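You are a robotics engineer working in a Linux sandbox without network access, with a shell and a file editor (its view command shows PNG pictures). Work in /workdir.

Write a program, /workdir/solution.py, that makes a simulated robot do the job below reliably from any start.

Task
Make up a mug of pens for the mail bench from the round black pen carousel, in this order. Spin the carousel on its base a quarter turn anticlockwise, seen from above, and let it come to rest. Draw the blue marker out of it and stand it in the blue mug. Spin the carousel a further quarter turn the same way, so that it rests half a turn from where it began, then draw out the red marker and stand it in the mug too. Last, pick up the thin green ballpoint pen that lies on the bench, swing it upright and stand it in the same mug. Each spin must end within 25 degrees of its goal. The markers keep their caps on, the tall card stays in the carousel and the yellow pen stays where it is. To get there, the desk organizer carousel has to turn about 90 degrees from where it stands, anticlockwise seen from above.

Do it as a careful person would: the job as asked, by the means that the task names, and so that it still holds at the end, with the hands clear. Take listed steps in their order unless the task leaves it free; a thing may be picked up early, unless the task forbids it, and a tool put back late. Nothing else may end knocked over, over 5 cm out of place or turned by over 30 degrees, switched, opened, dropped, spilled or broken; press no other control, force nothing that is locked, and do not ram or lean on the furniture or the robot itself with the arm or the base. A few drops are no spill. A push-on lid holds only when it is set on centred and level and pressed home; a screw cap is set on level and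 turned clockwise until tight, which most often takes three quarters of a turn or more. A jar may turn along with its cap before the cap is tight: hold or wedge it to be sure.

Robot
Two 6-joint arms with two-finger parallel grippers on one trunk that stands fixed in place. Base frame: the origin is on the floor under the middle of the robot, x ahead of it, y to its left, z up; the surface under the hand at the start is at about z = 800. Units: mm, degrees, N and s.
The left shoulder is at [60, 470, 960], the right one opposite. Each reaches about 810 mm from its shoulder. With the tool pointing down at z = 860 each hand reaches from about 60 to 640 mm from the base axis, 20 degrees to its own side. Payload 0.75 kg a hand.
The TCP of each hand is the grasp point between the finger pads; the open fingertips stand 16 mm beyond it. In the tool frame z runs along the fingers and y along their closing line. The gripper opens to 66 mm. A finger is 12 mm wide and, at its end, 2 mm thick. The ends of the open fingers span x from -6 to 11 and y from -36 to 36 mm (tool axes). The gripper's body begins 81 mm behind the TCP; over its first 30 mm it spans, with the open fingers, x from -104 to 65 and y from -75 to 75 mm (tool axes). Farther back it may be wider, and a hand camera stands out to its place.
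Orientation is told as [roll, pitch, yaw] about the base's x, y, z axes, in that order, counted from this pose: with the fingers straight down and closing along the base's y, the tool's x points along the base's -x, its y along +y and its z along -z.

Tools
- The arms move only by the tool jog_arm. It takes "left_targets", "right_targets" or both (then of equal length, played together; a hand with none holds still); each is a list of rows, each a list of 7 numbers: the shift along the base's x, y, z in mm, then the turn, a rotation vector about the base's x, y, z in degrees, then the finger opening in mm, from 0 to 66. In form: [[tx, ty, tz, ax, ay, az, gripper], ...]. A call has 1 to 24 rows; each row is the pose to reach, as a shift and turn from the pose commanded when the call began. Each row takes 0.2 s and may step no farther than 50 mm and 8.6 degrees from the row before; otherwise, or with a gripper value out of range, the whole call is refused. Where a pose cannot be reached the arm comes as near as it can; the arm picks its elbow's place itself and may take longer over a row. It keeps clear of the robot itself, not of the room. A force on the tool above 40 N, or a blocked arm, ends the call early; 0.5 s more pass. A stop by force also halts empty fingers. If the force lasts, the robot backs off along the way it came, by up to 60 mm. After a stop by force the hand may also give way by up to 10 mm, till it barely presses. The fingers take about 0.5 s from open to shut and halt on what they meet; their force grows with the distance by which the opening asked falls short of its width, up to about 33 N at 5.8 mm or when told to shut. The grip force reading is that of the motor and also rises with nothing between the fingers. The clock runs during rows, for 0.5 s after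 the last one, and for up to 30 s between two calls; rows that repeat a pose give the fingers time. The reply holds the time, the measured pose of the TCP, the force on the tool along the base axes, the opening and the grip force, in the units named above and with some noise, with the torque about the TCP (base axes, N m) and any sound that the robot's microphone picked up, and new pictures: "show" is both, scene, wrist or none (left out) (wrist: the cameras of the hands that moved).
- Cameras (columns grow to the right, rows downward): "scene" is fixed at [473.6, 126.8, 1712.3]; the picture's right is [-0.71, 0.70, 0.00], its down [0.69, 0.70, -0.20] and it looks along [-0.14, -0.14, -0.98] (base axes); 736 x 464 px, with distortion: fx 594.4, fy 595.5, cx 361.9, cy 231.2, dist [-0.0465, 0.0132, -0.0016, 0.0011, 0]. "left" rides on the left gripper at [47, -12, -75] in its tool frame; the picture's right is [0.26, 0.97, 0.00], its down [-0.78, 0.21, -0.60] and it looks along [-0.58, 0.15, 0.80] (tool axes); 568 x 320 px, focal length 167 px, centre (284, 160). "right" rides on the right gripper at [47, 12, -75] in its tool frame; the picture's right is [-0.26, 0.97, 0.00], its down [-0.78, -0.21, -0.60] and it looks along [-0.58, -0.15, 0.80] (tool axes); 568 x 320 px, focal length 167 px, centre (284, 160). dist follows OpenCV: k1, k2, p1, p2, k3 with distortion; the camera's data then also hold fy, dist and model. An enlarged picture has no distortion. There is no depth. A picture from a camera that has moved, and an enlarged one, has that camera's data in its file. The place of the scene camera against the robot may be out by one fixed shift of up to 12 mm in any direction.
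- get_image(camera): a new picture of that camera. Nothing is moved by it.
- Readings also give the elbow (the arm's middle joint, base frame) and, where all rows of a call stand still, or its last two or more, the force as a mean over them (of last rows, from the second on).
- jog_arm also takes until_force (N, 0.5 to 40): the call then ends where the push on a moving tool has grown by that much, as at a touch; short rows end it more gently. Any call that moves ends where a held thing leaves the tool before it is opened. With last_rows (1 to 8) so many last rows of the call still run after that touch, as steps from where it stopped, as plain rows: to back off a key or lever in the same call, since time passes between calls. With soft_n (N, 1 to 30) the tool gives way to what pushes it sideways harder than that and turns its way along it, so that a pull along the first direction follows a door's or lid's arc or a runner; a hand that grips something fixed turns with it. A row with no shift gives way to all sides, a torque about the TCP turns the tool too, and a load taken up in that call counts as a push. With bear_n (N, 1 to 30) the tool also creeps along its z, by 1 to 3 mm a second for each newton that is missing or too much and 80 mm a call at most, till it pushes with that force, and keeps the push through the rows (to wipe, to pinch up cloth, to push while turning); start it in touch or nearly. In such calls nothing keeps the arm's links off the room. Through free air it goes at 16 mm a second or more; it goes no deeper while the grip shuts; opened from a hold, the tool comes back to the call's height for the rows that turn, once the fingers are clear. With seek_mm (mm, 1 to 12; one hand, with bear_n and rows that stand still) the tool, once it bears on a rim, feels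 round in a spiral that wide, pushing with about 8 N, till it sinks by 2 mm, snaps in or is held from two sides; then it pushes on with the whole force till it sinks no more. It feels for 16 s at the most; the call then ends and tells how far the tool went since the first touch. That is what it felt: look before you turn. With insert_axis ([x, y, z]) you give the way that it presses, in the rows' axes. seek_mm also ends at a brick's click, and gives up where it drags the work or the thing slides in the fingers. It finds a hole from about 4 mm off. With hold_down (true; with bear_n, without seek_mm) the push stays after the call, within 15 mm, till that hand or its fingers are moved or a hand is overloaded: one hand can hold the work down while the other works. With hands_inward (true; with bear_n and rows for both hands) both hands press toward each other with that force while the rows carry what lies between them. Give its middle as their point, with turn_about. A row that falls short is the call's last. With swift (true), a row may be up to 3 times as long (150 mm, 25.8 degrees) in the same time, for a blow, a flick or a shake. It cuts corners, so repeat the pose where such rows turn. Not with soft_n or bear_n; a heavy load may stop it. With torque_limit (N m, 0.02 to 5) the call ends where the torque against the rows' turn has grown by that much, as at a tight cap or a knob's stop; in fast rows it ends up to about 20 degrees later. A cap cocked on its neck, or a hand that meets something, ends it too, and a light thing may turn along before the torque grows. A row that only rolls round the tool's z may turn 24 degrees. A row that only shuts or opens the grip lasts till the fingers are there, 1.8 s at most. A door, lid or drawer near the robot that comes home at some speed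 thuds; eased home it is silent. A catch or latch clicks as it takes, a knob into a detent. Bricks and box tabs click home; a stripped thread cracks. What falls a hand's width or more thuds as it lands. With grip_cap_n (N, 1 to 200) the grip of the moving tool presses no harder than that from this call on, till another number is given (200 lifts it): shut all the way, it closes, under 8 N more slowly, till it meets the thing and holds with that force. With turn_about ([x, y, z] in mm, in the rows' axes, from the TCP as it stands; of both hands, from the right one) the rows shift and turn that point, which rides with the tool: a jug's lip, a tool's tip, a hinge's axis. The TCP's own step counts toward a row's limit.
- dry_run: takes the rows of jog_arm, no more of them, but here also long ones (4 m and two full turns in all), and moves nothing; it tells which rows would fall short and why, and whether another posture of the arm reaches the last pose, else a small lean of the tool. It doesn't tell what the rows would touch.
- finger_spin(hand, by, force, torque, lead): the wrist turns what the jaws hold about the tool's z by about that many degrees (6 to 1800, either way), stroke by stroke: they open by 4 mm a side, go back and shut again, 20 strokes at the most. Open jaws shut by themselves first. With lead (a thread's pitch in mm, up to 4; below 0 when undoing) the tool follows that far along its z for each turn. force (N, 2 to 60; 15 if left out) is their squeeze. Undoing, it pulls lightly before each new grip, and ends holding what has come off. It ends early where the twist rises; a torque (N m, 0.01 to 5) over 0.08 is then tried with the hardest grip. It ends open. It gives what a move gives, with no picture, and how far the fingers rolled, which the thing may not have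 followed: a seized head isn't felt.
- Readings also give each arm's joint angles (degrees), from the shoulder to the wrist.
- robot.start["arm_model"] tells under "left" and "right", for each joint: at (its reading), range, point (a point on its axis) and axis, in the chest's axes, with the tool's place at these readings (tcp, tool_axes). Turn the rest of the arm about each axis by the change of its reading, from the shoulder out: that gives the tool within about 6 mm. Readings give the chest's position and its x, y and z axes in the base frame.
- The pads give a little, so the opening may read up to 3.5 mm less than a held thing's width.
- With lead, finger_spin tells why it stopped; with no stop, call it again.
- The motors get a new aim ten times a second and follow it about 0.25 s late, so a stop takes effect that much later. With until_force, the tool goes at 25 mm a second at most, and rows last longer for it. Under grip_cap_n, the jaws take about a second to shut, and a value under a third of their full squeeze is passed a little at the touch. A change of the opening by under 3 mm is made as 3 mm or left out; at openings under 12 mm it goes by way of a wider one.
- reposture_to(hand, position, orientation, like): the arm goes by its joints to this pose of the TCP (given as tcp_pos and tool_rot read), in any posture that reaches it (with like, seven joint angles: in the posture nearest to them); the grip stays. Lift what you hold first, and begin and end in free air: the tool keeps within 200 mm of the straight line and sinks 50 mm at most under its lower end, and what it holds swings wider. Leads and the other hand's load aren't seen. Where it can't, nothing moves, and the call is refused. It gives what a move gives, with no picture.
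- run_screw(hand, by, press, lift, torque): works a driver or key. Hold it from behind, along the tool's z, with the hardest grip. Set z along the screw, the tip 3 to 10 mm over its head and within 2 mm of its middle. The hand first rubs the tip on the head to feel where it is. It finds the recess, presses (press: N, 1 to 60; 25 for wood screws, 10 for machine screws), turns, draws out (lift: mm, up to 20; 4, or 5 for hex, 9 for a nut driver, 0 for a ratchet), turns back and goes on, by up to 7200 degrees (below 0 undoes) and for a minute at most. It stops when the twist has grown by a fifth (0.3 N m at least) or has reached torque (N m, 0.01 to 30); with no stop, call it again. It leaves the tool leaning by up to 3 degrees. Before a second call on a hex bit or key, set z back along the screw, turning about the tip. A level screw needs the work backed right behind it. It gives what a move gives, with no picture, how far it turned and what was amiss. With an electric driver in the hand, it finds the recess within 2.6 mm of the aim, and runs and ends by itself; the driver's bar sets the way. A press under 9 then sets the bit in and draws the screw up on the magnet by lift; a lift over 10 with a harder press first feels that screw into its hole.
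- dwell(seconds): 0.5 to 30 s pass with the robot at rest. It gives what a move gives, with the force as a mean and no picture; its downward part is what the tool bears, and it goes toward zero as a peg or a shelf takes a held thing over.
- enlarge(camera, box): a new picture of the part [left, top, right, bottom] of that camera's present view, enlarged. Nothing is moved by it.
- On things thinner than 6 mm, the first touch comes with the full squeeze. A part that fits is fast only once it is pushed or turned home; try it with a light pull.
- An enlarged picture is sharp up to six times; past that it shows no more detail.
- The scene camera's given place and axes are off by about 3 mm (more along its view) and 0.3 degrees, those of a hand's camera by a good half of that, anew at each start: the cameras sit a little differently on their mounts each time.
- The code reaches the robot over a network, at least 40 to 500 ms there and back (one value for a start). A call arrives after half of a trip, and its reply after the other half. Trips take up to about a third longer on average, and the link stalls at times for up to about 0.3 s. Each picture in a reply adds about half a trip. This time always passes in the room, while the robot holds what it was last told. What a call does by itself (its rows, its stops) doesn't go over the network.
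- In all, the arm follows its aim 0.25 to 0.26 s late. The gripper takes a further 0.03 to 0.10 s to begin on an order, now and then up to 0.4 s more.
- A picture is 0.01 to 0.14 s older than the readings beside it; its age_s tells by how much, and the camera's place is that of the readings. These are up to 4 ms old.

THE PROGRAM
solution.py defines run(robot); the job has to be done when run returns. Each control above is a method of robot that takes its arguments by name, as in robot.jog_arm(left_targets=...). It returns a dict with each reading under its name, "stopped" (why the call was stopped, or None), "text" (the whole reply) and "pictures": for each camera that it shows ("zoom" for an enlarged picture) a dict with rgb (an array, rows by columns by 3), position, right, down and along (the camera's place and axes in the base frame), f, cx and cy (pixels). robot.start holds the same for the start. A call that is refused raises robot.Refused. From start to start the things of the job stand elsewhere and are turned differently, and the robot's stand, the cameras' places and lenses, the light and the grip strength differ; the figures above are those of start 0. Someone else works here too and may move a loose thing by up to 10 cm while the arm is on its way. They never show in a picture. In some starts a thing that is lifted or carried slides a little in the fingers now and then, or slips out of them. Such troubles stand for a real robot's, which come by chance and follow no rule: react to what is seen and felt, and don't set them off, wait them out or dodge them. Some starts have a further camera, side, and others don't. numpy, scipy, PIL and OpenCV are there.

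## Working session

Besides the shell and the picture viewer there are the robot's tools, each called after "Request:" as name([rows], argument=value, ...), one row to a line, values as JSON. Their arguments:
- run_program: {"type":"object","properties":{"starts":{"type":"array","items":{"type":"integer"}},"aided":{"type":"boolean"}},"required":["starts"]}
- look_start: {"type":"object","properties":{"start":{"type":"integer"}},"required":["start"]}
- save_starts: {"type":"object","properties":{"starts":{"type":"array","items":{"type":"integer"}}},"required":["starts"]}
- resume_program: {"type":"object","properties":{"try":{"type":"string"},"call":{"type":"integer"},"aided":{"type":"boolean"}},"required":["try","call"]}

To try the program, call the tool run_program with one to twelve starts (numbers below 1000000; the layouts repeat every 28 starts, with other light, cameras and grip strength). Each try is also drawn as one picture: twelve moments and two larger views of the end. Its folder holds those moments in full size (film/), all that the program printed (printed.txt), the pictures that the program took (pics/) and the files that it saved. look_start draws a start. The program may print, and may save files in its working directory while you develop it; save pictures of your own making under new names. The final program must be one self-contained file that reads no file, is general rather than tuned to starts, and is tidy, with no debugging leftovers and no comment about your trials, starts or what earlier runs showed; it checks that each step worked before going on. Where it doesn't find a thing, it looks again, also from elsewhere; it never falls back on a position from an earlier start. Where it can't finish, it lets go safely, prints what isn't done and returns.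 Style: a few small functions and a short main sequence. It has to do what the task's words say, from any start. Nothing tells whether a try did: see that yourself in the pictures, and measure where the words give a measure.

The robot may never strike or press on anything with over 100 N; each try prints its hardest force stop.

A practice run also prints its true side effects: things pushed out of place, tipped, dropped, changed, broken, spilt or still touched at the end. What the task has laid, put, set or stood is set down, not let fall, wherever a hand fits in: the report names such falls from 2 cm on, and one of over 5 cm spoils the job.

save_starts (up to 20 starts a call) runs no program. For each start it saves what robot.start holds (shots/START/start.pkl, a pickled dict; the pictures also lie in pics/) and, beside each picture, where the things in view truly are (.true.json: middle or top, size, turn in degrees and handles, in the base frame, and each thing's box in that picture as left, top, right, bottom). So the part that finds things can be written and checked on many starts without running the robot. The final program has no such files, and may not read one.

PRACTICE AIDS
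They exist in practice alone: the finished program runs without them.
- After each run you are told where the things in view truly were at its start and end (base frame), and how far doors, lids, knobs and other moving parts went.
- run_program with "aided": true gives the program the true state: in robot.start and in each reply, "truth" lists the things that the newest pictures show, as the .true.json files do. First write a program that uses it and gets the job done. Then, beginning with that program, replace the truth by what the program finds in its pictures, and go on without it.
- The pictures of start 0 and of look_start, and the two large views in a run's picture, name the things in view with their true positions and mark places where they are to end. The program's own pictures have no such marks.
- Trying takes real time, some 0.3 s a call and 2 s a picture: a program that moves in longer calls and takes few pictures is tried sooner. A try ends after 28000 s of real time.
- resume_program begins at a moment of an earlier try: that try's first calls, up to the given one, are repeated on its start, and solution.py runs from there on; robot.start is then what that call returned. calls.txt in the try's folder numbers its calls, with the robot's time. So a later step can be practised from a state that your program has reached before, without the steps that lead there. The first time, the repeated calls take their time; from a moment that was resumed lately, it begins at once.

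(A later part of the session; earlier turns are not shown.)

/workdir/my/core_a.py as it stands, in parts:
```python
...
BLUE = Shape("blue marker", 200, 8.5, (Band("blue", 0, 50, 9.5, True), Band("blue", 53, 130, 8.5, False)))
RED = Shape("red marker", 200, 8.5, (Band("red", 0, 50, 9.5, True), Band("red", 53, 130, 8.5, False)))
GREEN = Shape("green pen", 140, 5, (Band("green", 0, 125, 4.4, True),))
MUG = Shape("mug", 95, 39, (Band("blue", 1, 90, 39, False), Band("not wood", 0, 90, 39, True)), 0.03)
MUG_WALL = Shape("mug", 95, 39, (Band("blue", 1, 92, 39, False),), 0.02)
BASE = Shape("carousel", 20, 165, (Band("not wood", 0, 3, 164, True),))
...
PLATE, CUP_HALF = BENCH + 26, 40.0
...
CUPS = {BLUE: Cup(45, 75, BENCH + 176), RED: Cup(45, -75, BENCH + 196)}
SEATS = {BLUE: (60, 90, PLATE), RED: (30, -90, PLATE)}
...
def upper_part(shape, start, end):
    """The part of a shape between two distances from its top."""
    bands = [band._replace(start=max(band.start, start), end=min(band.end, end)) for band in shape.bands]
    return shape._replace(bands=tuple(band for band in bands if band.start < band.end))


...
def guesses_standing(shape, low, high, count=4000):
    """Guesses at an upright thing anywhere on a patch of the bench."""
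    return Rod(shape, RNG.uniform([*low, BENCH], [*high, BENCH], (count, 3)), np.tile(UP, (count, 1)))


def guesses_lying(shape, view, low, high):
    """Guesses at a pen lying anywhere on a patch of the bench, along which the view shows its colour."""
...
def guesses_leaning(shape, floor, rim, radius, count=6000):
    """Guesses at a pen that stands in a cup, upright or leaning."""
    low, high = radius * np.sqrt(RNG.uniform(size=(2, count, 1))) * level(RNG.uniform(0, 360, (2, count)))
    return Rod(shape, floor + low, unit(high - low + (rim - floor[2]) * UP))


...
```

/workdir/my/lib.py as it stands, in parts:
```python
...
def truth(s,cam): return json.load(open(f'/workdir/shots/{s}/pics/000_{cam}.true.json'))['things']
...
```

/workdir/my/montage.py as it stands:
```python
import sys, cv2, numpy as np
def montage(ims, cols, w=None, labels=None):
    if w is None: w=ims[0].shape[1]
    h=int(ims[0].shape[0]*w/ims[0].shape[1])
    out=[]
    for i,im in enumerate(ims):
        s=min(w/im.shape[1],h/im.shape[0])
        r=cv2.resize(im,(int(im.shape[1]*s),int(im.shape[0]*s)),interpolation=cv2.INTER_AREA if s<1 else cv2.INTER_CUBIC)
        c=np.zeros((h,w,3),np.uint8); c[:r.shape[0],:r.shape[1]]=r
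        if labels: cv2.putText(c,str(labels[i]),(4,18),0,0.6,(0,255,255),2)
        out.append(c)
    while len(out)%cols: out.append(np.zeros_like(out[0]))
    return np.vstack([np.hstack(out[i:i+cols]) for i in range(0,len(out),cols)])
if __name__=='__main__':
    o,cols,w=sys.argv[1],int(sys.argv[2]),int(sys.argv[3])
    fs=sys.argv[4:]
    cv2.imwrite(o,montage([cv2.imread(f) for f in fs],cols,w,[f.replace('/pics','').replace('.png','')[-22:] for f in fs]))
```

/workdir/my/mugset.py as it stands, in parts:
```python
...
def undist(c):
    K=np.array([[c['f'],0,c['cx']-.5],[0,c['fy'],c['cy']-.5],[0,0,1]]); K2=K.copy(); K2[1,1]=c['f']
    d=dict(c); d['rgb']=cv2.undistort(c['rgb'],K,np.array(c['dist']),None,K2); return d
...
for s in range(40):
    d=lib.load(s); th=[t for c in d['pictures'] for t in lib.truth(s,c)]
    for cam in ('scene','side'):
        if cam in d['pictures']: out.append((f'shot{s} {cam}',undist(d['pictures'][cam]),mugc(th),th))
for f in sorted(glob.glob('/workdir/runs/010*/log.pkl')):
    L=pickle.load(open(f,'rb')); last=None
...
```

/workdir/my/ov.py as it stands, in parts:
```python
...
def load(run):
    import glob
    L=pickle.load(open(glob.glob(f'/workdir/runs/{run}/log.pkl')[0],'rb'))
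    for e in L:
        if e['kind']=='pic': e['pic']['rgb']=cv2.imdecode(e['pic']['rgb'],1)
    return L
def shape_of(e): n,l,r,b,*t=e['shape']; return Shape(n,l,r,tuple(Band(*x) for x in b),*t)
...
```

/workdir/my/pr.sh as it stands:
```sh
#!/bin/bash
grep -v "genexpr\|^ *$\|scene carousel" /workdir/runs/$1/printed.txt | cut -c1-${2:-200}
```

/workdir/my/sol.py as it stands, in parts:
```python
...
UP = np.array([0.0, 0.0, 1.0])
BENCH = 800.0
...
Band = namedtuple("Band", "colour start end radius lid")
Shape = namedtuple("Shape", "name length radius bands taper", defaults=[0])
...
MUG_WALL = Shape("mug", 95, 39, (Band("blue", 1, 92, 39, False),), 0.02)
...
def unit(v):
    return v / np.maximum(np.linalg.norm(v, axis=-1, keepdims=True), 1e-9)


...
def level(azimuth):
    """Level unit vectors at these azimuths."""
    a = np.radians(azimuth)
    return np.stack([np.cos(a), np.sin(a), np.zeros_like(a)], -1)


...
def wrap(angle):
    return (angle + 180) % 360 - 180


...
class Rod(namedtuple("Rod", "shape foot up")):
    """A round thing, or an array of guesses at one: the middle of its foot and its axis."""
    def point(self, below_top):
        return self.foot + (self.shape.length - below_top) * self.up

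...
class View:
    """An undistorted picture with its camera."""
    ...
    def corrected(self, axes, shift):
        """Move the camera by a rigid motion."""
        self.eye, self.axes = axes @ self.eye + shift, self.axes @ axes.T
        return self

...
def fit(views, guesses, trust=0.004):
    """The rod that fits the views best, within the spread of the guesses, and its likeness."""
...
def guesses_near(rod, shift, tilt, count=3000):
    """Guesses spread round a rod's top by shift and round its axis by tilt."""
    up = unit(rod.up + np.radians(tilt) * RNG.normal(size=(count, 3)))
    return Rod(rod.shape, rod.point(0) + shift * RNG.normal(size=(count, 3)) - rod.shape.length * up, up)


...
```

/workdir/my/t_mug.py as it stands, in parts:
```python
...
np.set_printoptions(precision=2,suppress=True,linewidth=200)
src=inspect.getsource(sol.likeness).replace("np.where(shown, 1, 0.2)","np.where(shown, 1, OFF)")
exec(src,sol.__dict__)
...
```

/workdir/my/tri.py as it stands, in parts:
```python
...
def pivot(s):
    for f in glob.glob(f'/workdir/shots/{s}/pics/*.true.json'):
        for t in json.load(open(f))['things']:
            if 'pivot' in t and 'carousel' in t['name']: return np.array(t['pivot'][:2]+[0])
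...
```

```bash
cd /workdir && export OMP_NUM_THREADS=1 OPENBLAS_NUM_THREADS=1 && cat > my/replay.py <<'EOF'
import sys,pickle,glob; sys.path.insert(0,'/workdir/my')
import sol
from sol import *
from ov import load, shape_of
np.set_printoptions(precision=1,suppress=True,linewidth=200)
def true_rods(truth):
    out=[]
    pens=[t for t in truth if t['name']=='marker pen']; caps=[t for t in truth if t['name']=='marker cap']
    for c in caps:
        for p in pens:
            v=np.array(c['centre'])-p['centre']
            if abs(np.linalg.norm(v)-87)<2 and abs(wrap(c['yaw']-p['yaw']))<6: u=unit(v); out.append(('marker',np.array(p['centre'])-88*u,u))
    for t in truth:
        if t['name']=='mug' and 'handles' in t: out.append(('mug',(np.array(t['centre'])-17.5*level(t['yaw']))*(1,1,0)+BENCH*UP,UP))
        if t['name']=='ballpoint pen':
            u=level(t['yaw'])*np.cos(np.radians(t['tilt']))+np.sin(np.radians(t['tilt']))*UP
            out.append(('pen',np.array(t['centre']),u))
    return out
def cases(who,pat='010'):
    for f in sorted(glob.glob(f'/workdir/runs/{pat}*/log.pkl')):
        run=f.split('/')[-2]; L=load(run); P={e['call']:e for e in L if e['kind']=='pic'}; mug=None; bel=None; scene=None
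        for e in L:
            if e['kind']=='pic':
                m=[t for t in true_rods(e['truth']) if t[0]=='mug']
                if m: mug=m[0][1]
            if e['kind']=='fit':
                if e['who']=='find' and e['shape'][0]=='mug': bel=e['foot']*(1,1,0)+BENCH*UP
                if e['who']==who: yield run,e,[P[c] for c in e['pics']],mug,bel
def register(view,mug,shape):
    seen,score=sol.fit([view],guesses_near(Rod(shape,mug,UP),20,3))
    mug=Rod(shape,mug,UP)
    rays=[unit(rod.point(0)-view.eye) for rod in (mug,seen)]
    ratio=np.linalg.norm(seen.point(0)-view.eye)/np.linalg.norm(mug.point(0)-view.eye)
    axes=Rotation.align_vectors([rays[0],UP],[rays[1],seen.up],[100,1])[0].as_matrix()
    view.corrected(axes,mug.point(0)-axes@seen.point(0)); return ratio,score,(axes@seen.up)@unit(rays[0]*(1,1,0))
EOF
cat > my/t_reg.py <<'EOF'
from replay import *
V={'now':MUG_WALL,
   'r38':Shape("mug",95,39,(Band("blue",1,92,38,False),),0.02),
   'r38.5 t.04':Shape("mug",95,39,(Band("blue",1,91,38.5,False),),0.04),
   'r38 t0':Shape("mug",95,39,(Band("blue",1,91,37.5,False),),0.0)}
names=list(V)[int(sys.argv[1])::2]; R={k:[] for k in names}
for i,(run,e,pics,mug,bel) in enumerate(cases('sight_held_rod')):
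    if i%4: continue
    for k in names: R[k].append([register(View(p['pic']),mug,V[k]) for p in pics])
for k in names:
    A=np.array(R[k])*100; print(k,len(A),'mean',A.mean(0).ravel(),'sd',A.std(0).ravel())
EOF
cd my; (python3 t_reg.py 0 > /tmp/m0.txt & python3 t_reg.py 1 > /tmp/m1.txt; wait); cat /tmp/m0.txt /tmp/m1.txt
```

```text
now 22 mean [103.   79.9   3.3 105.9  80.6   7.1] sd [1.8 4.9 3.4 1.3 3.7 1.8]
r38.5 t.04 22 mean [100.6  85.    4.2 103.1  82.7   7.2] sd [1.8 4.6 1.8 1.1 3.7 1.1]
r38 22 mean [101.2  83.5   1.7 103.8  82.    4.9] sd [1.9 4.4 2.1 1.1 3.4 1.4]
r38 t0 22 mean [101.3  78.9   1.1 104.6  79.5   5.3] sd [2.2 4.3 3.  1.3 3.3 1.9]
```

```bash
cd /workdir/my && export OMP_NUM_THREADS=1 OPENBLAS_NUM_THREADS=1 && cat > t_sight.py <<'EOF'
from replay import *
import inspect
src=inspect.getsource(sol.likeness).replace("np.where(shown, 1, 0.2)","np.where(shown, 1, 1) * np.where(ENDS, EW if band.radius < 20 else 1, 1)")
sol.ENDS=np.r_[np.ones(11),np.zeros(10),np.ones(11),np.zeros(10)]>0
exec(src,sol.__dict__)
W1=Shape("mug",95,39,(Band("blue",1,91,38.5,False),),0.04)
W2=Shape("mug",95,39,(Band("blue",2,90,38,False),),0.04)
V={'now':(MUG_WALL,1),'W1':(W1,1),'W1 e3':(W1,3),'W2 e3':(W2,3)}
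names=list(V)[int(sys.argv[1])::2]; R={k:{'marker':[],'pen':[]} for k in names}
for i,(run,e,pics,mug,bel) in enumerate(cases('sight_held_rod')):
    shape=shape_of(e); kind=shape.name.split()[-1]
    if i%3 and kind=='marker': continue
    c=[t for t in true_rods(pics[-1]['truth'])+true_rods(pics[0]['truth']) if t[0]==kind]
    mid=e['foot']+e['up']*shape.length/2
    if not c: continue
    t=min(c,key=lambda t:np.linalg.norm(t[1]-mid))
    if kind=='pen':
        u=t[2]; u=max([u,-u,u*(1,1,-1),-u*(1,1,-1)],key=lambda x:x@e['up']); foot=t[1]-70*u
    else: foot=t[1]
    if np.linalg.norm(foot-e['foot'])>60: continue
    for k in names:
        sol.EW=V[k][1]; views=[View(p['pic']) for p in pics]
        for v in views: register(v,mug,V[k][0])
        rod,s=sol.fit(views,guesses_near(Rod(shape,e['mean'][0]+mug-bel,e['mean'][1]),10,4,4000))
        R[k][kind].append(np.r_[rod.foot-foot,100*s])
for k in names:
  for kind in R[k]:
    A=np.array(R[k][kind]); print(k,kind,len(A),'mean',A.mean(0),'sd',A.std(0),'max',np.abs(A).max(0),'min s',A[:,3].min(), A[:,2].round() if kind=='pen' else '')
EOF
(python3 t_sight.py 0 > /tmp/m0.txt & python3 t_sight.py 1 > /tmp/m1.txt; wait); cat /tmp/m0.txt /tmp/m1.txt
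```

```text
now marker 20 mean [ 2.8  1.6  9.4 66.3] sd [3.1 2.4 3.8 3.5] max [ 6.8  5.1 16.7 72.1] min s 56.86419198489179 
now pen 24 mean [ 0.1 -0.3  8.8 76.1] sd [2.4 1.9 8.  5.4] max [ 6.5  3.3 25.7 84.7] min s 62.69851708698443 [ 5.  5.  7. 10. -3.  1. -3.  7.  2.  3.  3.  3.  2.  5.  3.  7. 22. 16. 19. 17. 17. 26. 18. 19.]
W1 e3 marker 20 mean [ 3.5  2.8  5.2 52.3] sd [3.3 3.1 3.1 3.2] max [ 9.8  7.5 12.1 58.2] min s 43.168345689804546 
W1 e3 pen 24 mean [ 0.1  0.2  7.2 67.6] sd [1.7 1.6 9.  5.3] max [ 5.9  4.4 20.4 78.8] min s 58.79091685554523 [ 4.  6.  0.  9. -7. -9. -9.  3.  6.  3.  2.  2.  3.  3.  6.  5. 18. 18. 18. 19. 18. 20. 18. 18.]
W1 marker 20 mean [ 2.5  2.1  6.  66. ] sd [2.9 2.5 3.1 3.4] max [ 7.9  6.  11.8 72.9] min s 56.78903939686325 
W1 pen 24 mean [ 0.1  0.1  6.6 74.9] sd [1.8 1.7 9.8 5.3] max [ 5.4  4.  23.  84.2] min s 63.615575104791276 [ 3.  7. -0.  9. -8. -8. -8.  3. -0. -3.  2.  2.  2.  2. -1.  5. 17. 22. 19. 23. 17. 20. 17. 18.]
W2 e3 marker 20 mean [ 3.9  2.6  3.8 52. ] sd [3.5 4.  6.1 3.4] max [ 9.7  8.6 27.4 58.5] min s 43.17404029758145 
W2 e3 pen 24 mean [ 0.1  0.1  6.2 66.4] sd [ 1.8  1.7 10.1  5.7] max [ 6.2  4.6 23.5 77.8] min s 54.334124874210076 [  1.   8.  -1.   7.  -8. -11. -10.  -0.   5.   1.   1.   2.   0.   2.  -2.   4.  17.  21.  18.  21.  18.  18.  24.  17.]
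```

```bash
cd /workdir && export OMP_NUM_THREADS=1 OPENBLAS_NUM_THREADS=1 && my/pr.sh 010_start8 150 | sed -n '/>pick_pen/,$p' | grep "view_of\|aim" | head -8; python3 my/ov.py 010_start8 2 153 158 186 189
```

```text
  [153] aim           left  green pen   s=0.76 foot [300.9 -35.5 805. ] up% [ -1. 100.   0.] | mid err [ 4.2 12.5  0. ] foot err [ 7.3 12.4  0. ] true
  [158] aim           left  green pen   s=0.74 foot [302.8 -32.  805. ] up% [ -1.3 100.    0. ] | mid err [ 5.9 16.   0. ] foot err [ 9.2 15.9  0. ] t
  [168] view_of_mug   right mug         s=0.71 foot [423.9 265.4 794.4] up% [ 5.9  2.6 99.8] | foot err [ 0.9  6.4 -5.6] top err [ 6.5  8.9 -5.8]
  [173] view_of_mug   right mug         s=0.80 foot [425.3 245.8 776.6] up% [ 8.5  4.5 99.5] | foot err [  2.3 -13.2 -23.4] top err [ 10.3  -9.  -23.9
  [175] view_of_mug   right mug         s=0.79 foot [426.2 270.5 788.7] up% [ 7.8  4.6 99.6] | foot err [  3.2  11.5 -11.3] top err [ 10.6  15.8 -11.7
  [179] view_of_mug   right mug         s=0.79 foot [423.1 245.8 777.3] up% [ 8.9  2.9 99.6] | foot err [  0.1 -13.2 -22.7] top err [  8.6 -10.4 -23.1
  [181] view_of_mug   right mug         s=0.76 foot [426.1 267.7 792.1] up% [ 5.6  3.2 99.8] | foot err [ 3.1  8.7 -7.9] top err [ 8.4 11.7 -8.1]
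  [187] view_of_mug   right mug         s=0.79 foot [424.3 245.7 777.2] up% [ 8.2  3.7 99.6] | foot err [  1.3 -13.3 -22.8] top err [  9.1  -9.9 -23.2
```

View /tmp/ov.png

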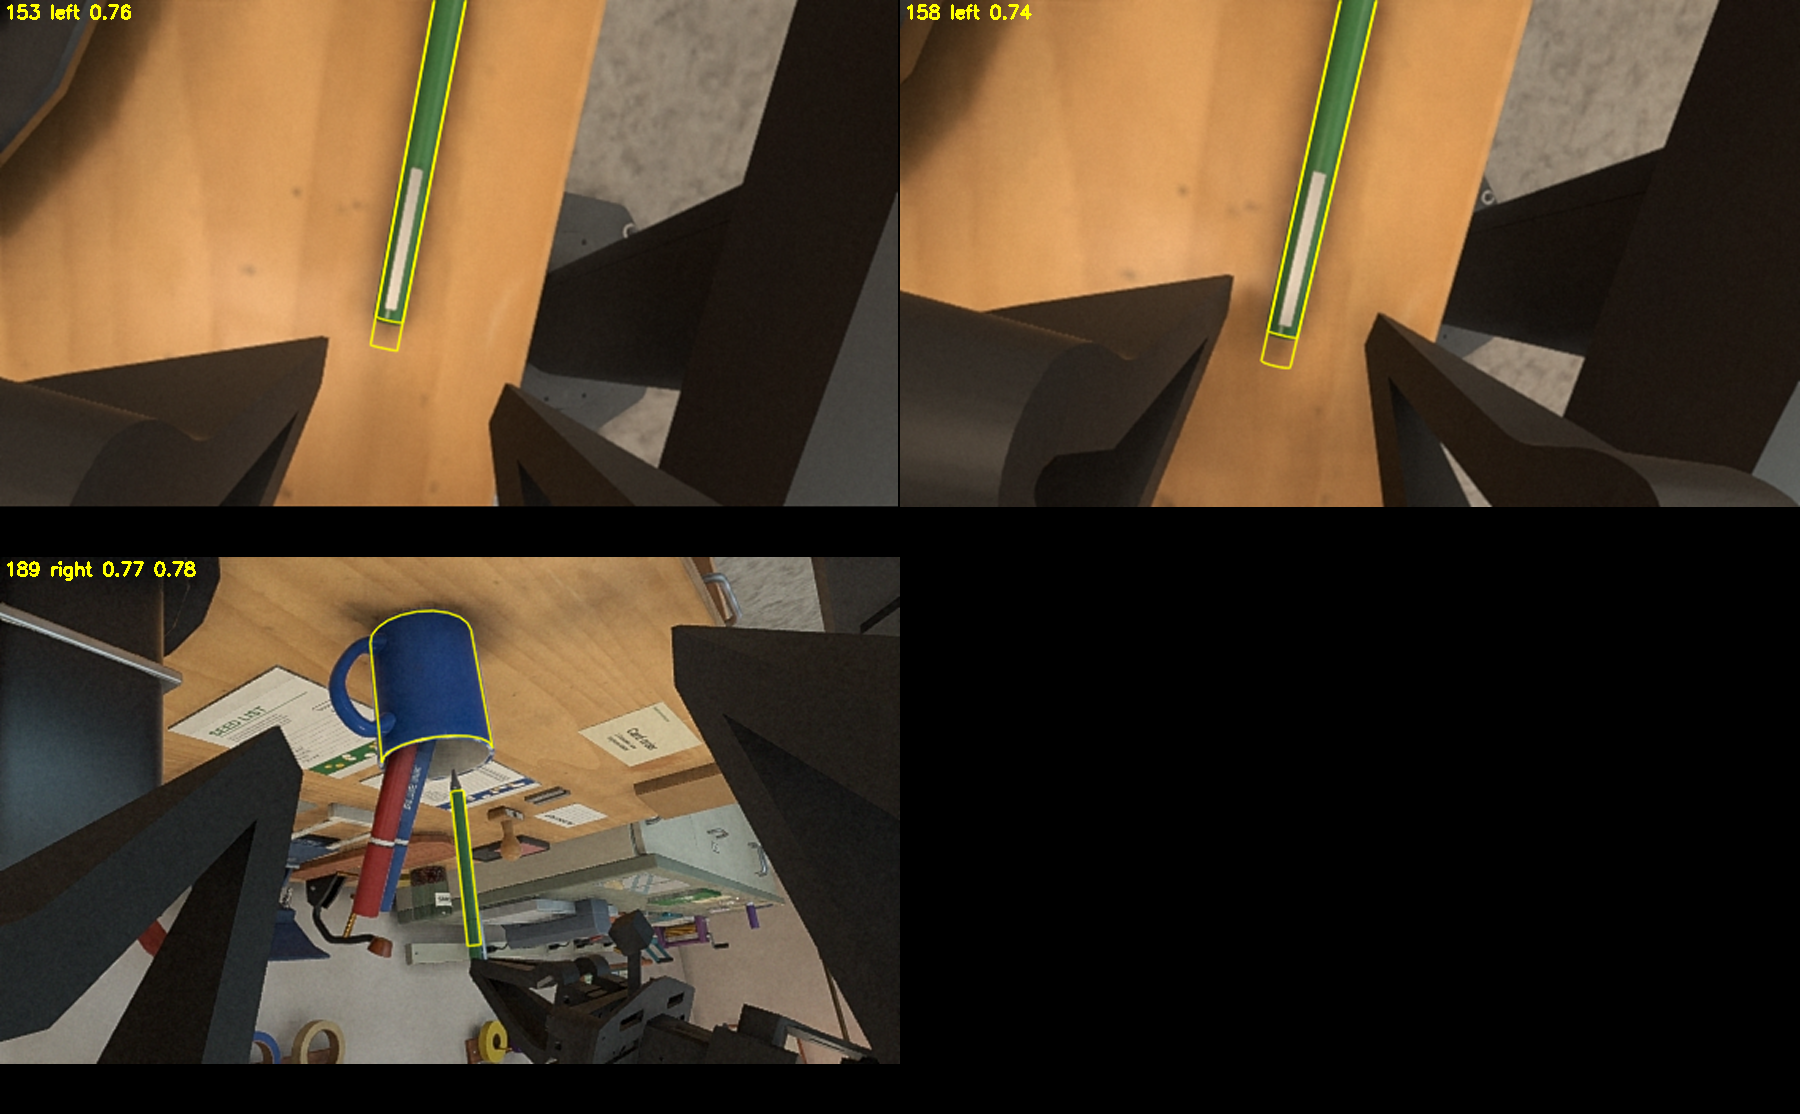

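```bash
cd /workdir/my && export OMP_NUM_THREADS=1 OPENBLAS_NUM_THREADS=1 && cat > t_aim.py <<'EOF'
from replay import *
import inspect
exec(inspect.getsource(sol.likeness).replace("np.where(shown, 1, 0.2)","1"),sol.__dict__)
if sys.argv[1]=='aim':
  for run,e,pics,mug,bel in cases('aim'):
    shape=shape_of(e)
    if 'marker' not in shape.name or e['up'][2]<0.9: continue
    v=View(pics[0]['pic']); mean=Rod(shape,*e['mean']); old=Rod(shape,e['foot'],e['up']); o=[]
    doubt=15 if np.linalg.norm(v.eye-mean.point(0))>135 else 5
    for end in (130,50 if 'blue' in shape.name else 30):
        r,s=sol.fit([v],guesses_near(mean._replace(shape=upper_part(shape,0,end)),doubt,2))
        f,sf=sol.fit([v],guesses_near(mean._replace(shape=upper_part(RED if 'blue' in shape.name else BLUE,0,end)),doubt,2))
        o.append(f"{s:.2f}/{sf:.2f} {r.point(15)-old.point(15)}")
    print(run,e['call'],shape.name,doubt,f"{e['score']:.2f}",' | '.join(o),flush=True)
else:
  import lib; from tri import pivot
  for f in sorted(glob.glob('/workdir/runs/010*/log.pkl')):
    run=f.split('/')[-2]; L=load(run); fits={e['call'] for e in L if e['kind']=='fit'}; base=None; o=[]
    for e in L:
        if e['kind']=='fit' and e['shape'][0]=='carousel': base=e['foot']
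        if e['kind']=='pic' and e['cam']=='scene' and e['call'] not in fits:
            b,s=sol.fit([View(e['pic'])],guesses_standing(BASE,base[:2]-100,base[:2]+100,1500)); o.append(f"{np.linalg.norm(b.foot-base):.0f}/{s:.2f}")
    print(run,o,flush=True)
  for s in range(0,40,2):
    d=lib.load(s); P0=pivot(s); from test_b import undist
    v=View(undist(d['pictures']['scene'])); o=[]
    for shape,cup in ((BLUE,CUPS[BLUE]),(RED,CUPS[RED]),(BLUE,CUPS[RED]),(RED,CUPS[BLUE])):
        r,sc=sol.fit([v],guesses_leaning(upper_part(shape,0,50),P0*(1,1,0)+(cup.x,cup.y,PLATE),cup.rim,30,3000))
        o.append(f"{sc:.2f} {r.point(15)-(P0*(1,1,0)+SEATS[shape]+185*UP)}" if cup==CUPS[shape] else f"{sc:.2f}")
    print(s,' | '.join(o),flush=True)
EOF
(python3 t_aim.py aim > /tmp/m0.txt & python3 t_aim.py b > /tmp/m1.txt 2>&1; wait); cat /tmp/m0.txt /tmp/m1.txt
```

```text
010_start1 32 blue marker 15 0.41 0.32/0.00 [-0.1  0.3  0. ] | 0.86/0.00 [ 0.2 -0.5 -0.1]
010_start1 35 blue marker 5 0.44 0.30/0.00 [-0.2  0.5  0. ] | 0.85/0.00 [ 0.  -0.1 -0. ]
010_start1 111 red marker 15 0.26 0.18/0.04 [-0.  0.  0.] | 0.86/0.24 [ 0.9 -1.   0.1]
010_start1 114 red marker 5 0.25 0.16/0.00 [-0.1  0.1  0. ] | 0.80/0.03 [ 1.  -1.1  0.2]
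010_start10 34 blue marker 15 0.38 0.33/0.00 [-0.   0.1  0.1] | 0.86/0.01 [ 0.2 -0.6 -0.1]
010_start10 37 blue marker 5 0.41 0.29/-0.00 [-0.2  0.2  0. ] | 0.82/-0.00 [ 0.3 -0.6 -0.1]
010_start10 140 red marker 15 0.26 0.19/0.04 [ 0.1 -0.1 -0. ] | 0.89/0.21 [ 0.6 -0.9  0.2]
010_start10 143 red marker 5 0.28 0.16/0.00 [ 0.7 -0.9  0.6] | 0.83/0.02 [ 0.6 -0.8  0.4]
010_start11 32 blue marker 15 0.43 0.34/0.01 [-0.  0.  0.] | 0.88/0.01 [0.  0.  0.2]
010_start11 35 blue marker 5 0.45 0.30/0.00 [-0.3  0.6  0.1] | 0.86/0.01 [ 0.1 -0.2 -0. ]
010_start12 32 blue marker 15 0.45 0.34/0.00 [ 0.1  0.1 -0. ] | 0.89/0.00 [ 0.1 -0.4  0. ]
010_start12 35 blue marker 5 0.43 0.31/0.00 [-0.2  0.5  0.1] | 0.85/0.00 [ 0.  -0.2  0. ]
010_start12 109 red marker 15 0.31 0.21/0.05 [ 3.  -1.3  0.4] | 0.77/0.19 [-1.   0.4 -0.1]
010_start12 112 red marker 5 0.33 0.20/0.01 [-0.1  0.  -0. ] | 0.76/0.04 [-2.   0.8 -0.7]
010_start13 32 blue marker 15 0.43 0.33/0.01 [ 0.  -0.2 -0.1] | 0.87/0.04 [ 0.1 -0.2  0.1]
010_start13 35 blue marker 5 0.42 0.29/-0.00 [-0.1  0.3  0. ] | 0.83/0.03 [ 0.2 -0.5 -0.1]
010_start13 106 red marker 15 0.29 0.20/0.00 [ 0.2 -0.5 -0.2] | 0.89/0.03 [-0.1  1.5  0.1]
010_start13 109 red marker 5 0.24 0.16/-0.00 [ 1.8 -4.2  0.5] | 0.80/-0.00 [ 2.8 -6.7  0.2]
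010_start3 31 blue marker 15 0.42 0.33/0.00 [-0.1  0.3 -0.1] | 0.88/0.00 [ 0.5 -0.8 -0.2]
010_start3 34 blue marker 5 0.44 0.31/-0.00 [-0.1  0.3 -0. ] | 0.87/0.00 [ 0.2 -0.5 -0.1]
010_start3 106 red marker 15 0.29 0.20/0.00 [ 2.5 -4.6  0.1] | 0.85/0.00 [-1.2  2.2 -0.4]
010_start3 109 red marker 5 0.28 0.18/-0.00 [-0.1  0.3  0. ] | 0.83/0.00 [-1.   2.  -0.8]
010_start4 32 blue marker 15 0.42 0.33/0.00 [ 0.  -0.1 -0.2] | 0.85/0.00 [-0.   0.1  0.1]
010_start4 35 blue marker 5 0.41 0.30/0.00 [-0.1  0.2 -0. ] | 0.82/0.00 [ 0.3 -0.6 -0.1]
010_start5 31 blue marker 15 0.41 0.35/0.00 [-0.1  0.3  0.1] | 0.92/0.01 [ 0.1 -0.2  0.1]
010_start5 34 blue marker 5 0.47 0.33/0.00 [-0.1  0.3  0. ] | 0.91/0.01 [ 0.3 -0.6 -0.1]
010_start5 101 red marker 15 0.24 0.18/0.03 [ 0. -0.  0.] | 0.84/0.18 [ 0.2 -0.2 -0. ]
010_start5 105 red marker 5 0.27 0.16/-0.00 [ 0.9 -1.   0.4] | 0.81/-0.00 [ 0.2 -0.3  0.1]
010_start6 33 blue marker 15 0.44 0.33/0.00 [ 0.  -0.1 -0.1] | 0.88/0.01 [ 0.1 -0.1  0.1]
010_start6 36 blue marker 5 0.46 0.31/0.00 [-0.3  0.5  0. ] | 0.88/0.01 [ 0.  -0.1 -0. ]
010_start6 117 red marker 15 0.31 0.21/0.01 [ 0.2 -0.7 -0.3] | 0.91/0.05 [-0.3  1.5  0.2]
010_start6 120 red marker 5 0.24 0.17/0.00 [-0.1  0.2  0.1] | 0.82/0.00 [ 0.6 -1.5 -0.3]
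010_start7 33 blue marker 15 0.41 0.31/0.00 [-0.3  0.5  0.2] | 0.84/0.01 [ 0.3 -0.3 -0.1]
010_start7 36 blue marker 5 0.45 0.32/-0.00 [-0.   0.1  0. ] | 0.89/0.00 [ 0.2 -0.6  0. ]
010_start7 125 red marker 15 0.27 0.20/0.00 [ 0.6 -1.3 -0. ] | 0.88/0.00 [-0.3  0.6 -0.3]
010_start7 128 red marker 5 0.24 0.15/0.00 [ 0.4 -0.8 -0. ] | 0.79/0.01 [-0.1  0.  -0.9]
010_start8 32 blue marker 15 0.41 0.35/0.00 [-0.1  0.3  0.1] | 0.92/0.00 [ 0.2 -0.4  0. ]
010_start8 35 blue marker 5 0.46 0.31/0.00 [-0.1  0.2  0. ] | 0.88/0.00 [ 0.3 -0.8 -0.2]
010_start8 106 red marker 15 0.24 0.20/0.00 [ 0.5 -0.9  0.2] | 0.87/0.00 [ 0.4 -0.8  0.3]
010_start8 109 red marker 5 0.29 0.19/-0.00 [ 1.3 -2.2  0.3] | 0.79/0.00 [-1.2  2.4 -0.7]
010_start9 32 blue marker 15 0.39 0.29/0.00 [-0.1  0.1  0. ] | 0.81/0.01 [ 0.6 -1.  -0.3]
010_start9 35 blue marker 5 0.44 0.31/0.00 [-0.2  0.3  0. ] | 0.86/0.00 [ 0.1 -0.3 -0. ]
010_start9 105 red marker 15 0.28 0.20/0.00 [ 0.2 -0.2  0. ] | 0.85/0.00 [-1.6  2.3 -0.3]
010_start9 108 red marker 5 0.27 0.17/-0.00 [-0.1  0.2  0. ] | 0.83/0.02 [-0.6  1.1 -1. ]
010_start1 ['0/0.50', '1/0.44', '1/0.47', '1/0.47', '1/0.46', '1/0.41']
010_start10 ['0/0.40', '0/0.33', '0/0.39', '0/0.39', '0/0.28', '0/0.30']
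010_start11 ['1/0.39', '11/0.60', '1/0.50']
010_start12 ['0/0.47', '1/0.59', '0/0.50', '0/0.50', '0/0.46', '0/0.55']
010_start13 ['0/0.67', '1/0.61', '0/0.68', '0/0.68', '0/0.54', '0/0.67']
010_start3 ['3/0.30', '3/0.26', '1/0.31', '1/0.31', '2/0.30', '7/0.27']
010_start4 ['1/0.55', '1/0.54', '1/0.49']
010_start5 ['0/0.48', '1/0.38', '1/0.43', '0/0.43', '1/0.29', '0/0.32']
010_start6 ['0/0.39', '1/0.43', '0/0.46', '0/0.46', '0/0.35', '0/0.38']
010_start7 ['0/0.68', '11/0.57', '0/0.80', '0/0.80', '0/0.59', '0/0.72']
010_start8 ['0/0.45', '1/0.38', '1/0.45', '1/0.45', '1/0.32', '1/0.33']
010_start9 ['1/0.67', '0/0.42', '1/0.58', '1/0.57', '0/0.68', '1/0.62']
0 0.66 [ 3. -1. -0.] | 0.74 [-0. -6. -0.] | 0.00 | 0.00
2 0.68 [18. -1. -1.] | 0.04 [22.  8. -0.] | 0.00 | 0.00
4 0.80 [-1. -3. -0.] | 0.62 [-0. -5. -0.] | 0.00 | 0.00
6 0.74 [-3. -6. -0.] | 0.70 [ 1. -8. -0.] | 0.00 | 0.00
8 0.72 [-6.  2. -3.] | 0.75 [-3. -3. -0.] | 0.00 | 0.00
10 0.73 [-5.  6. -0.] | 0.62 [-2.  1. -0.] | 0.00 | 0.00
12 0.71 [ 1. -3. -0.] | 0.58 [-1. -5. -0.] | 0.00 | 0.00
14 0.81 [-5. -0. -0.] | 0.61 [-5. -1. -0.] | 0.00 | 0.00
16 0.80 [ 6. -4. -0.] | 0.68 [ 6. -4. -1.] | 0.00 | 0.00
18 0.75 [ 4. -1. -1.] | 0.64 [ 2. -2. -0.] | 0.00 | 0.00
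20 0.79 [-2. -2. -0.] | 0.61 [-1. -2. -0.] | 0.00 | 0.00
22 0.75 [-5.  1. -0.] | 0.66 [-5.  1. -0.] | 0.00 | 0.00
24 0.80 [ 1. -5. -0.] | 0.80 [ 1. -6. -0.] | 0.00 | 0.00
26 0.68 [ 1. -4. -1.] | 0.80 [ 2. -8. -1.] | 0.02 | 0.00
28 0.81 [ 6. -4. -1.] | 0.78 [ 6. -5. -0.] | 0.05 | 0.00
30 0.65 [  2. -14.  -2.] | 0.83 [  3. -16.  -0.] | 0.05 | 0.00
32 0.82 [ 2. -3. -0.] | 0.64 [-1. -7. -0.] | 0.00 | 0.00
34 0.81 [-2. -1. -0.] | 0.63 [-6. -3. -0.] | 0.00 | 0.00
36 0.64 [ 1. -3. -3.] | 0.82 [ 4. -7. -2.] | 0.03 | 0.00
38 0.69 [ 6. -1. -0.] | 0.71 [ 7. -5. -1.] | 0.00 | 0.00
```

```bash
cd /workdir/my && export OMP_NUM_THREADS=1 OPENBLAS_NUM_THREADS=1 && cat > t_base.py <<'EOF'
from replay import *
import inspect,lib; from tri import pivot; from test_b import undist
src=inspect.getsource(sol.likeness).replace("np.where(shown, 1, 0.2)","np.where(shown, 1, OFF)"); exec(src,sol.__dict__)
G=Shape("green pen",140,5,(Band("green",7.5,132.5,4.4,True),))
sol.on_wood=lambda shape: shape._replace(bands=shape.bands+(Band("not wood",shape.bands[0].start,shape.length-shape.bands[0].start,shape.bands[-1].radius,True),))
for s in range(int(sys.argv[1]),40,2):
    d=lib.load(s); P0=pivot(s); th=[t for c in d['pictures'] for t in lib.truth(s,c)]
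    pen=max([t for t in th if t['name']=='ballpoint pen'],key=lambda t:t['centre'][1])
    for cam in ('scene','side'):
        if cam not in d['pictures']: continue
        v=View(undist(d['pictures'][cam])); o=[]
        for off in (0.2,1):
            sol.OFF=off; b,sb=sol.fit([v],guesses_standing(BASE,(380,-250),(720,200))); o.append(f"{sb:.2f} e{np.linalg.norm((b.foot-P0)[:2]):3.0f}")
        p,sp=sol.fit([v],sol.guesses_lying(G,v,(200,-200),(620,480)))
        print(f'{s:2d} {cam:5s}',' | '.join(o),f"pen {sp:.2f} e{np.linalg.norm(p.point(70)-pen['centre']):3.0f}",flush=True)
EOF
(python3 t_base.py 0 > /tmp/m0.txt 2>&1 & python3 t_base.py 1 > /tmp/m1.txt 2>&1; wait); paste /tmp/m0.txt /tmp/m1.txt; grep -h "scene carousel" ../runs/010*/printed.txt | grep -o "s=0\...." | sort | uniq -c | head -8
```

```text
 0 scene 0.84 e  1 | 0.84 e  1 pen 0.61 e 17	 1 scene 0.71 e  3 | 0.71 e  3 pen 0.80 e  3
 2 scene 0.52 e 13 | 0.52 e 13 pen 0.56 e 13	 1 side  0.72 e  4 | 0.72 e  4 pen 0.49 e  5
 4 scene 0.63 e  2 | 0.52 e  2 pen 0.66 e  4	 3 scene 0.44 e  6 | 0.29 e  6 pen 0.66 e 11
 4 side  0.70 e  3 | 0.70 e  3 pen 0.46 e  6	 3 side  0.66 e  8 | 0.66 e  8 pen 0.28 e333
 6 scene 0.45 e  5 | 0.37 e  4 pen 0.82 e 11	 5 scene 0.64 e  4 | 0.47 e  4 pen 0.73 e  3
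 6 side  0.56 e  8 | 0.56 e  8 pen 0.20 e350	 5 side  0.76 e  2 | 0.76 e  2 pen 0.61 e  4
 8 scene 0.61 e  1 | 0.46 e  1 pen 0.54 e 38	 7 scene 0.73 e  7 | 0.73 e  7 pen 0.73 e 11
 8 side  0.70 e  2 | 0.70 e  2 pen 0.28 e458	 7 side  0.64 e  7 | 0.64 e  7 pen 0.78 e  7
10 scene 0.53 e  6 | 0.35 e  6 pen 0.71 e  6	 9 scene 0.64 e 12 | 0.64 e 12 pen 0.52 e 42
10 side  0.76 e  6 | 0.76 e  6 pen 0.47 e  6	 9 side  0.67 e  3 | 0.67 e  3 pen 0.71 e 14
12 scene 0.69 e  3 | 0.69 e  3 pen 0.69 e  1	11 scene 0.68 e  5 | 0.68 e  5 pen 0.67 e  5
12 side  0.80 e  3 | 0.80 e  3 pen 0.66 e  8	11 side  0.78 e  3 | 0.78 e  3 pen 0.65 e  7
14 scene 0.64 e  3 | 0.53 e  3 pen 0.71 e 10	13 scene 0.76 e  2 | 0.76 e  2 pen 0.56 e 12
14 side  0.54 e  6 | 0.54 e  6 pen 0.56 e 23	15 scene 0.72 e  6 | 0.72 e  6 pen 0.78 e  8
16 scene 0.76 e  3 | 0.76 e  3 pen 0.78 e  6	15 side  0.35 e 10 | 0.35 e 10 pen 0.33 e 11
16 side  0.65 e  9 | 0.65 e  9 pen 0.31 e250	17 scene 0.54 e  3 | 0.41 e  3 pen 0.71 e  7
18 scene 0.68 e  6 | 0.68 e  5 pen 0.70 e  9	17 side  0.75 e  2 | 0.75 e  2 pen 0.28 e357
18 side  0.77 e  2 | 0.77 e  2 pen 0.61 e 12	19 scene 0.68 e  3 | 0.68 e  4 pen 0.52 e 10
20 scene 0.67 e  1 | 0.67 e  1 pen 0.74 e  5	19 side  0.77 e  1 | 0.77 e  1 pen 0.55 e 27
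20 side  0.64 e  9 | 0.64 e  9 pen 0.29 e271	21 scene 0.72 e  4 | 0.72 e  4 pen 0.77 e 11
22 scene 0.53 e  5 | 0.44 e  5 pen 0.73 e  9	21 side  0.82 e  4 | 0.82 e  4 pen 0.71 e  9
22 side  0.63 e  1 | 0.63 e  1 pen 0.65 e 12	23 scene 0.65 e  6 | 0.65 e  6 pen 0.40 e  9
24 scene 0.64 e  4 | 0.64 e  4 pen 0.57 e  5	23 side  0.46 e 13 | 0.46 e 13 pen 0.24 e270
24 side  0.66 e  9 | 0.66 e  9 pen 0.43 e 60	25 scene 0.75 e  3 | 0.54 e  3 pen 0.66 e 18
26 scene 0.71 e  2 | 0.71 e  2 pen 0.42 e  3	25 side  0.67 e 12 | 0.67 e 12 pen 0.31 e332
26 side  0.65 e 13 | 0.65 e 13 pen 0.29 e270	27 scene 0.72 e  3 | 0.72 e  3 pen 0.80 e 10
28 scene 0.75 e  4 | 0.75 e  4 pen 0.62 e  8	27 side  0.71 e 12 | 0.71 e 12 pen 0.26 e304
28 side  0.77 e  7 | 0.77 e  7 pen 0.51 e 10	29 scene 0.75 e  3 | 0.75 e  3 pen 0.73 e  1
30 scene 0.73 e 11 | 0.73 e 11 pen 0.39 e 19	29 side  0.68 e 11 | 0.68 e 11 pen 0.63 e  9
30 side  0.67 e  7 | 0.67 e  7 pen 0.71 e  5	31 scene 0.85 e  5 | 0.85 e  5 pen 0.78 e  7
32 scene 0.58 e  5 | 0.51 e  5 pen 0.78 e 10	31 side  0.69 e 10 | 0.69 e 10 pen 0.66 e 14
32 side  0.67 e  3 | 0.67 e  2 pen 0.27 e334	33 scene 0.42 e  5 | 0.42 e  5 pen 0.79 e  6
34 scene 0.59 e  1 | 0.50 e  1 pen 0.71 e  5	35 scene 0.55 e  5 | 0.55 e  5 pen 0.74 e  4
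34 side  0.70 e  3 | 0.70 e  3 pen 0.53 e  4	37 scene 0.75 e  7 | 0.75 e  7 pen 0.72 e 17
36 scene 0.70 e  1 | 0.70 e  1 pen 0.72 e  7	37 side  0.64 e 11 | 0.64 e 11 pen 0.64 e 12
38 scene 0.78 e  4 | 0.78 e  4 pen 0.54 e  9	39 scene 0.60 e  7 | 0.50 e  7 pen 0.76 e  7
	39 side  0.68 e  4 | 0.68 e  4 pen 0.46 e  8
      1 s=0.39 
      2 s=0.40 
      1 s=0.42 
      1 s=0.44 
      4 s=0.45 
      3 s=0.46 
      5 s=0.47 
      1 s=0.51 
```

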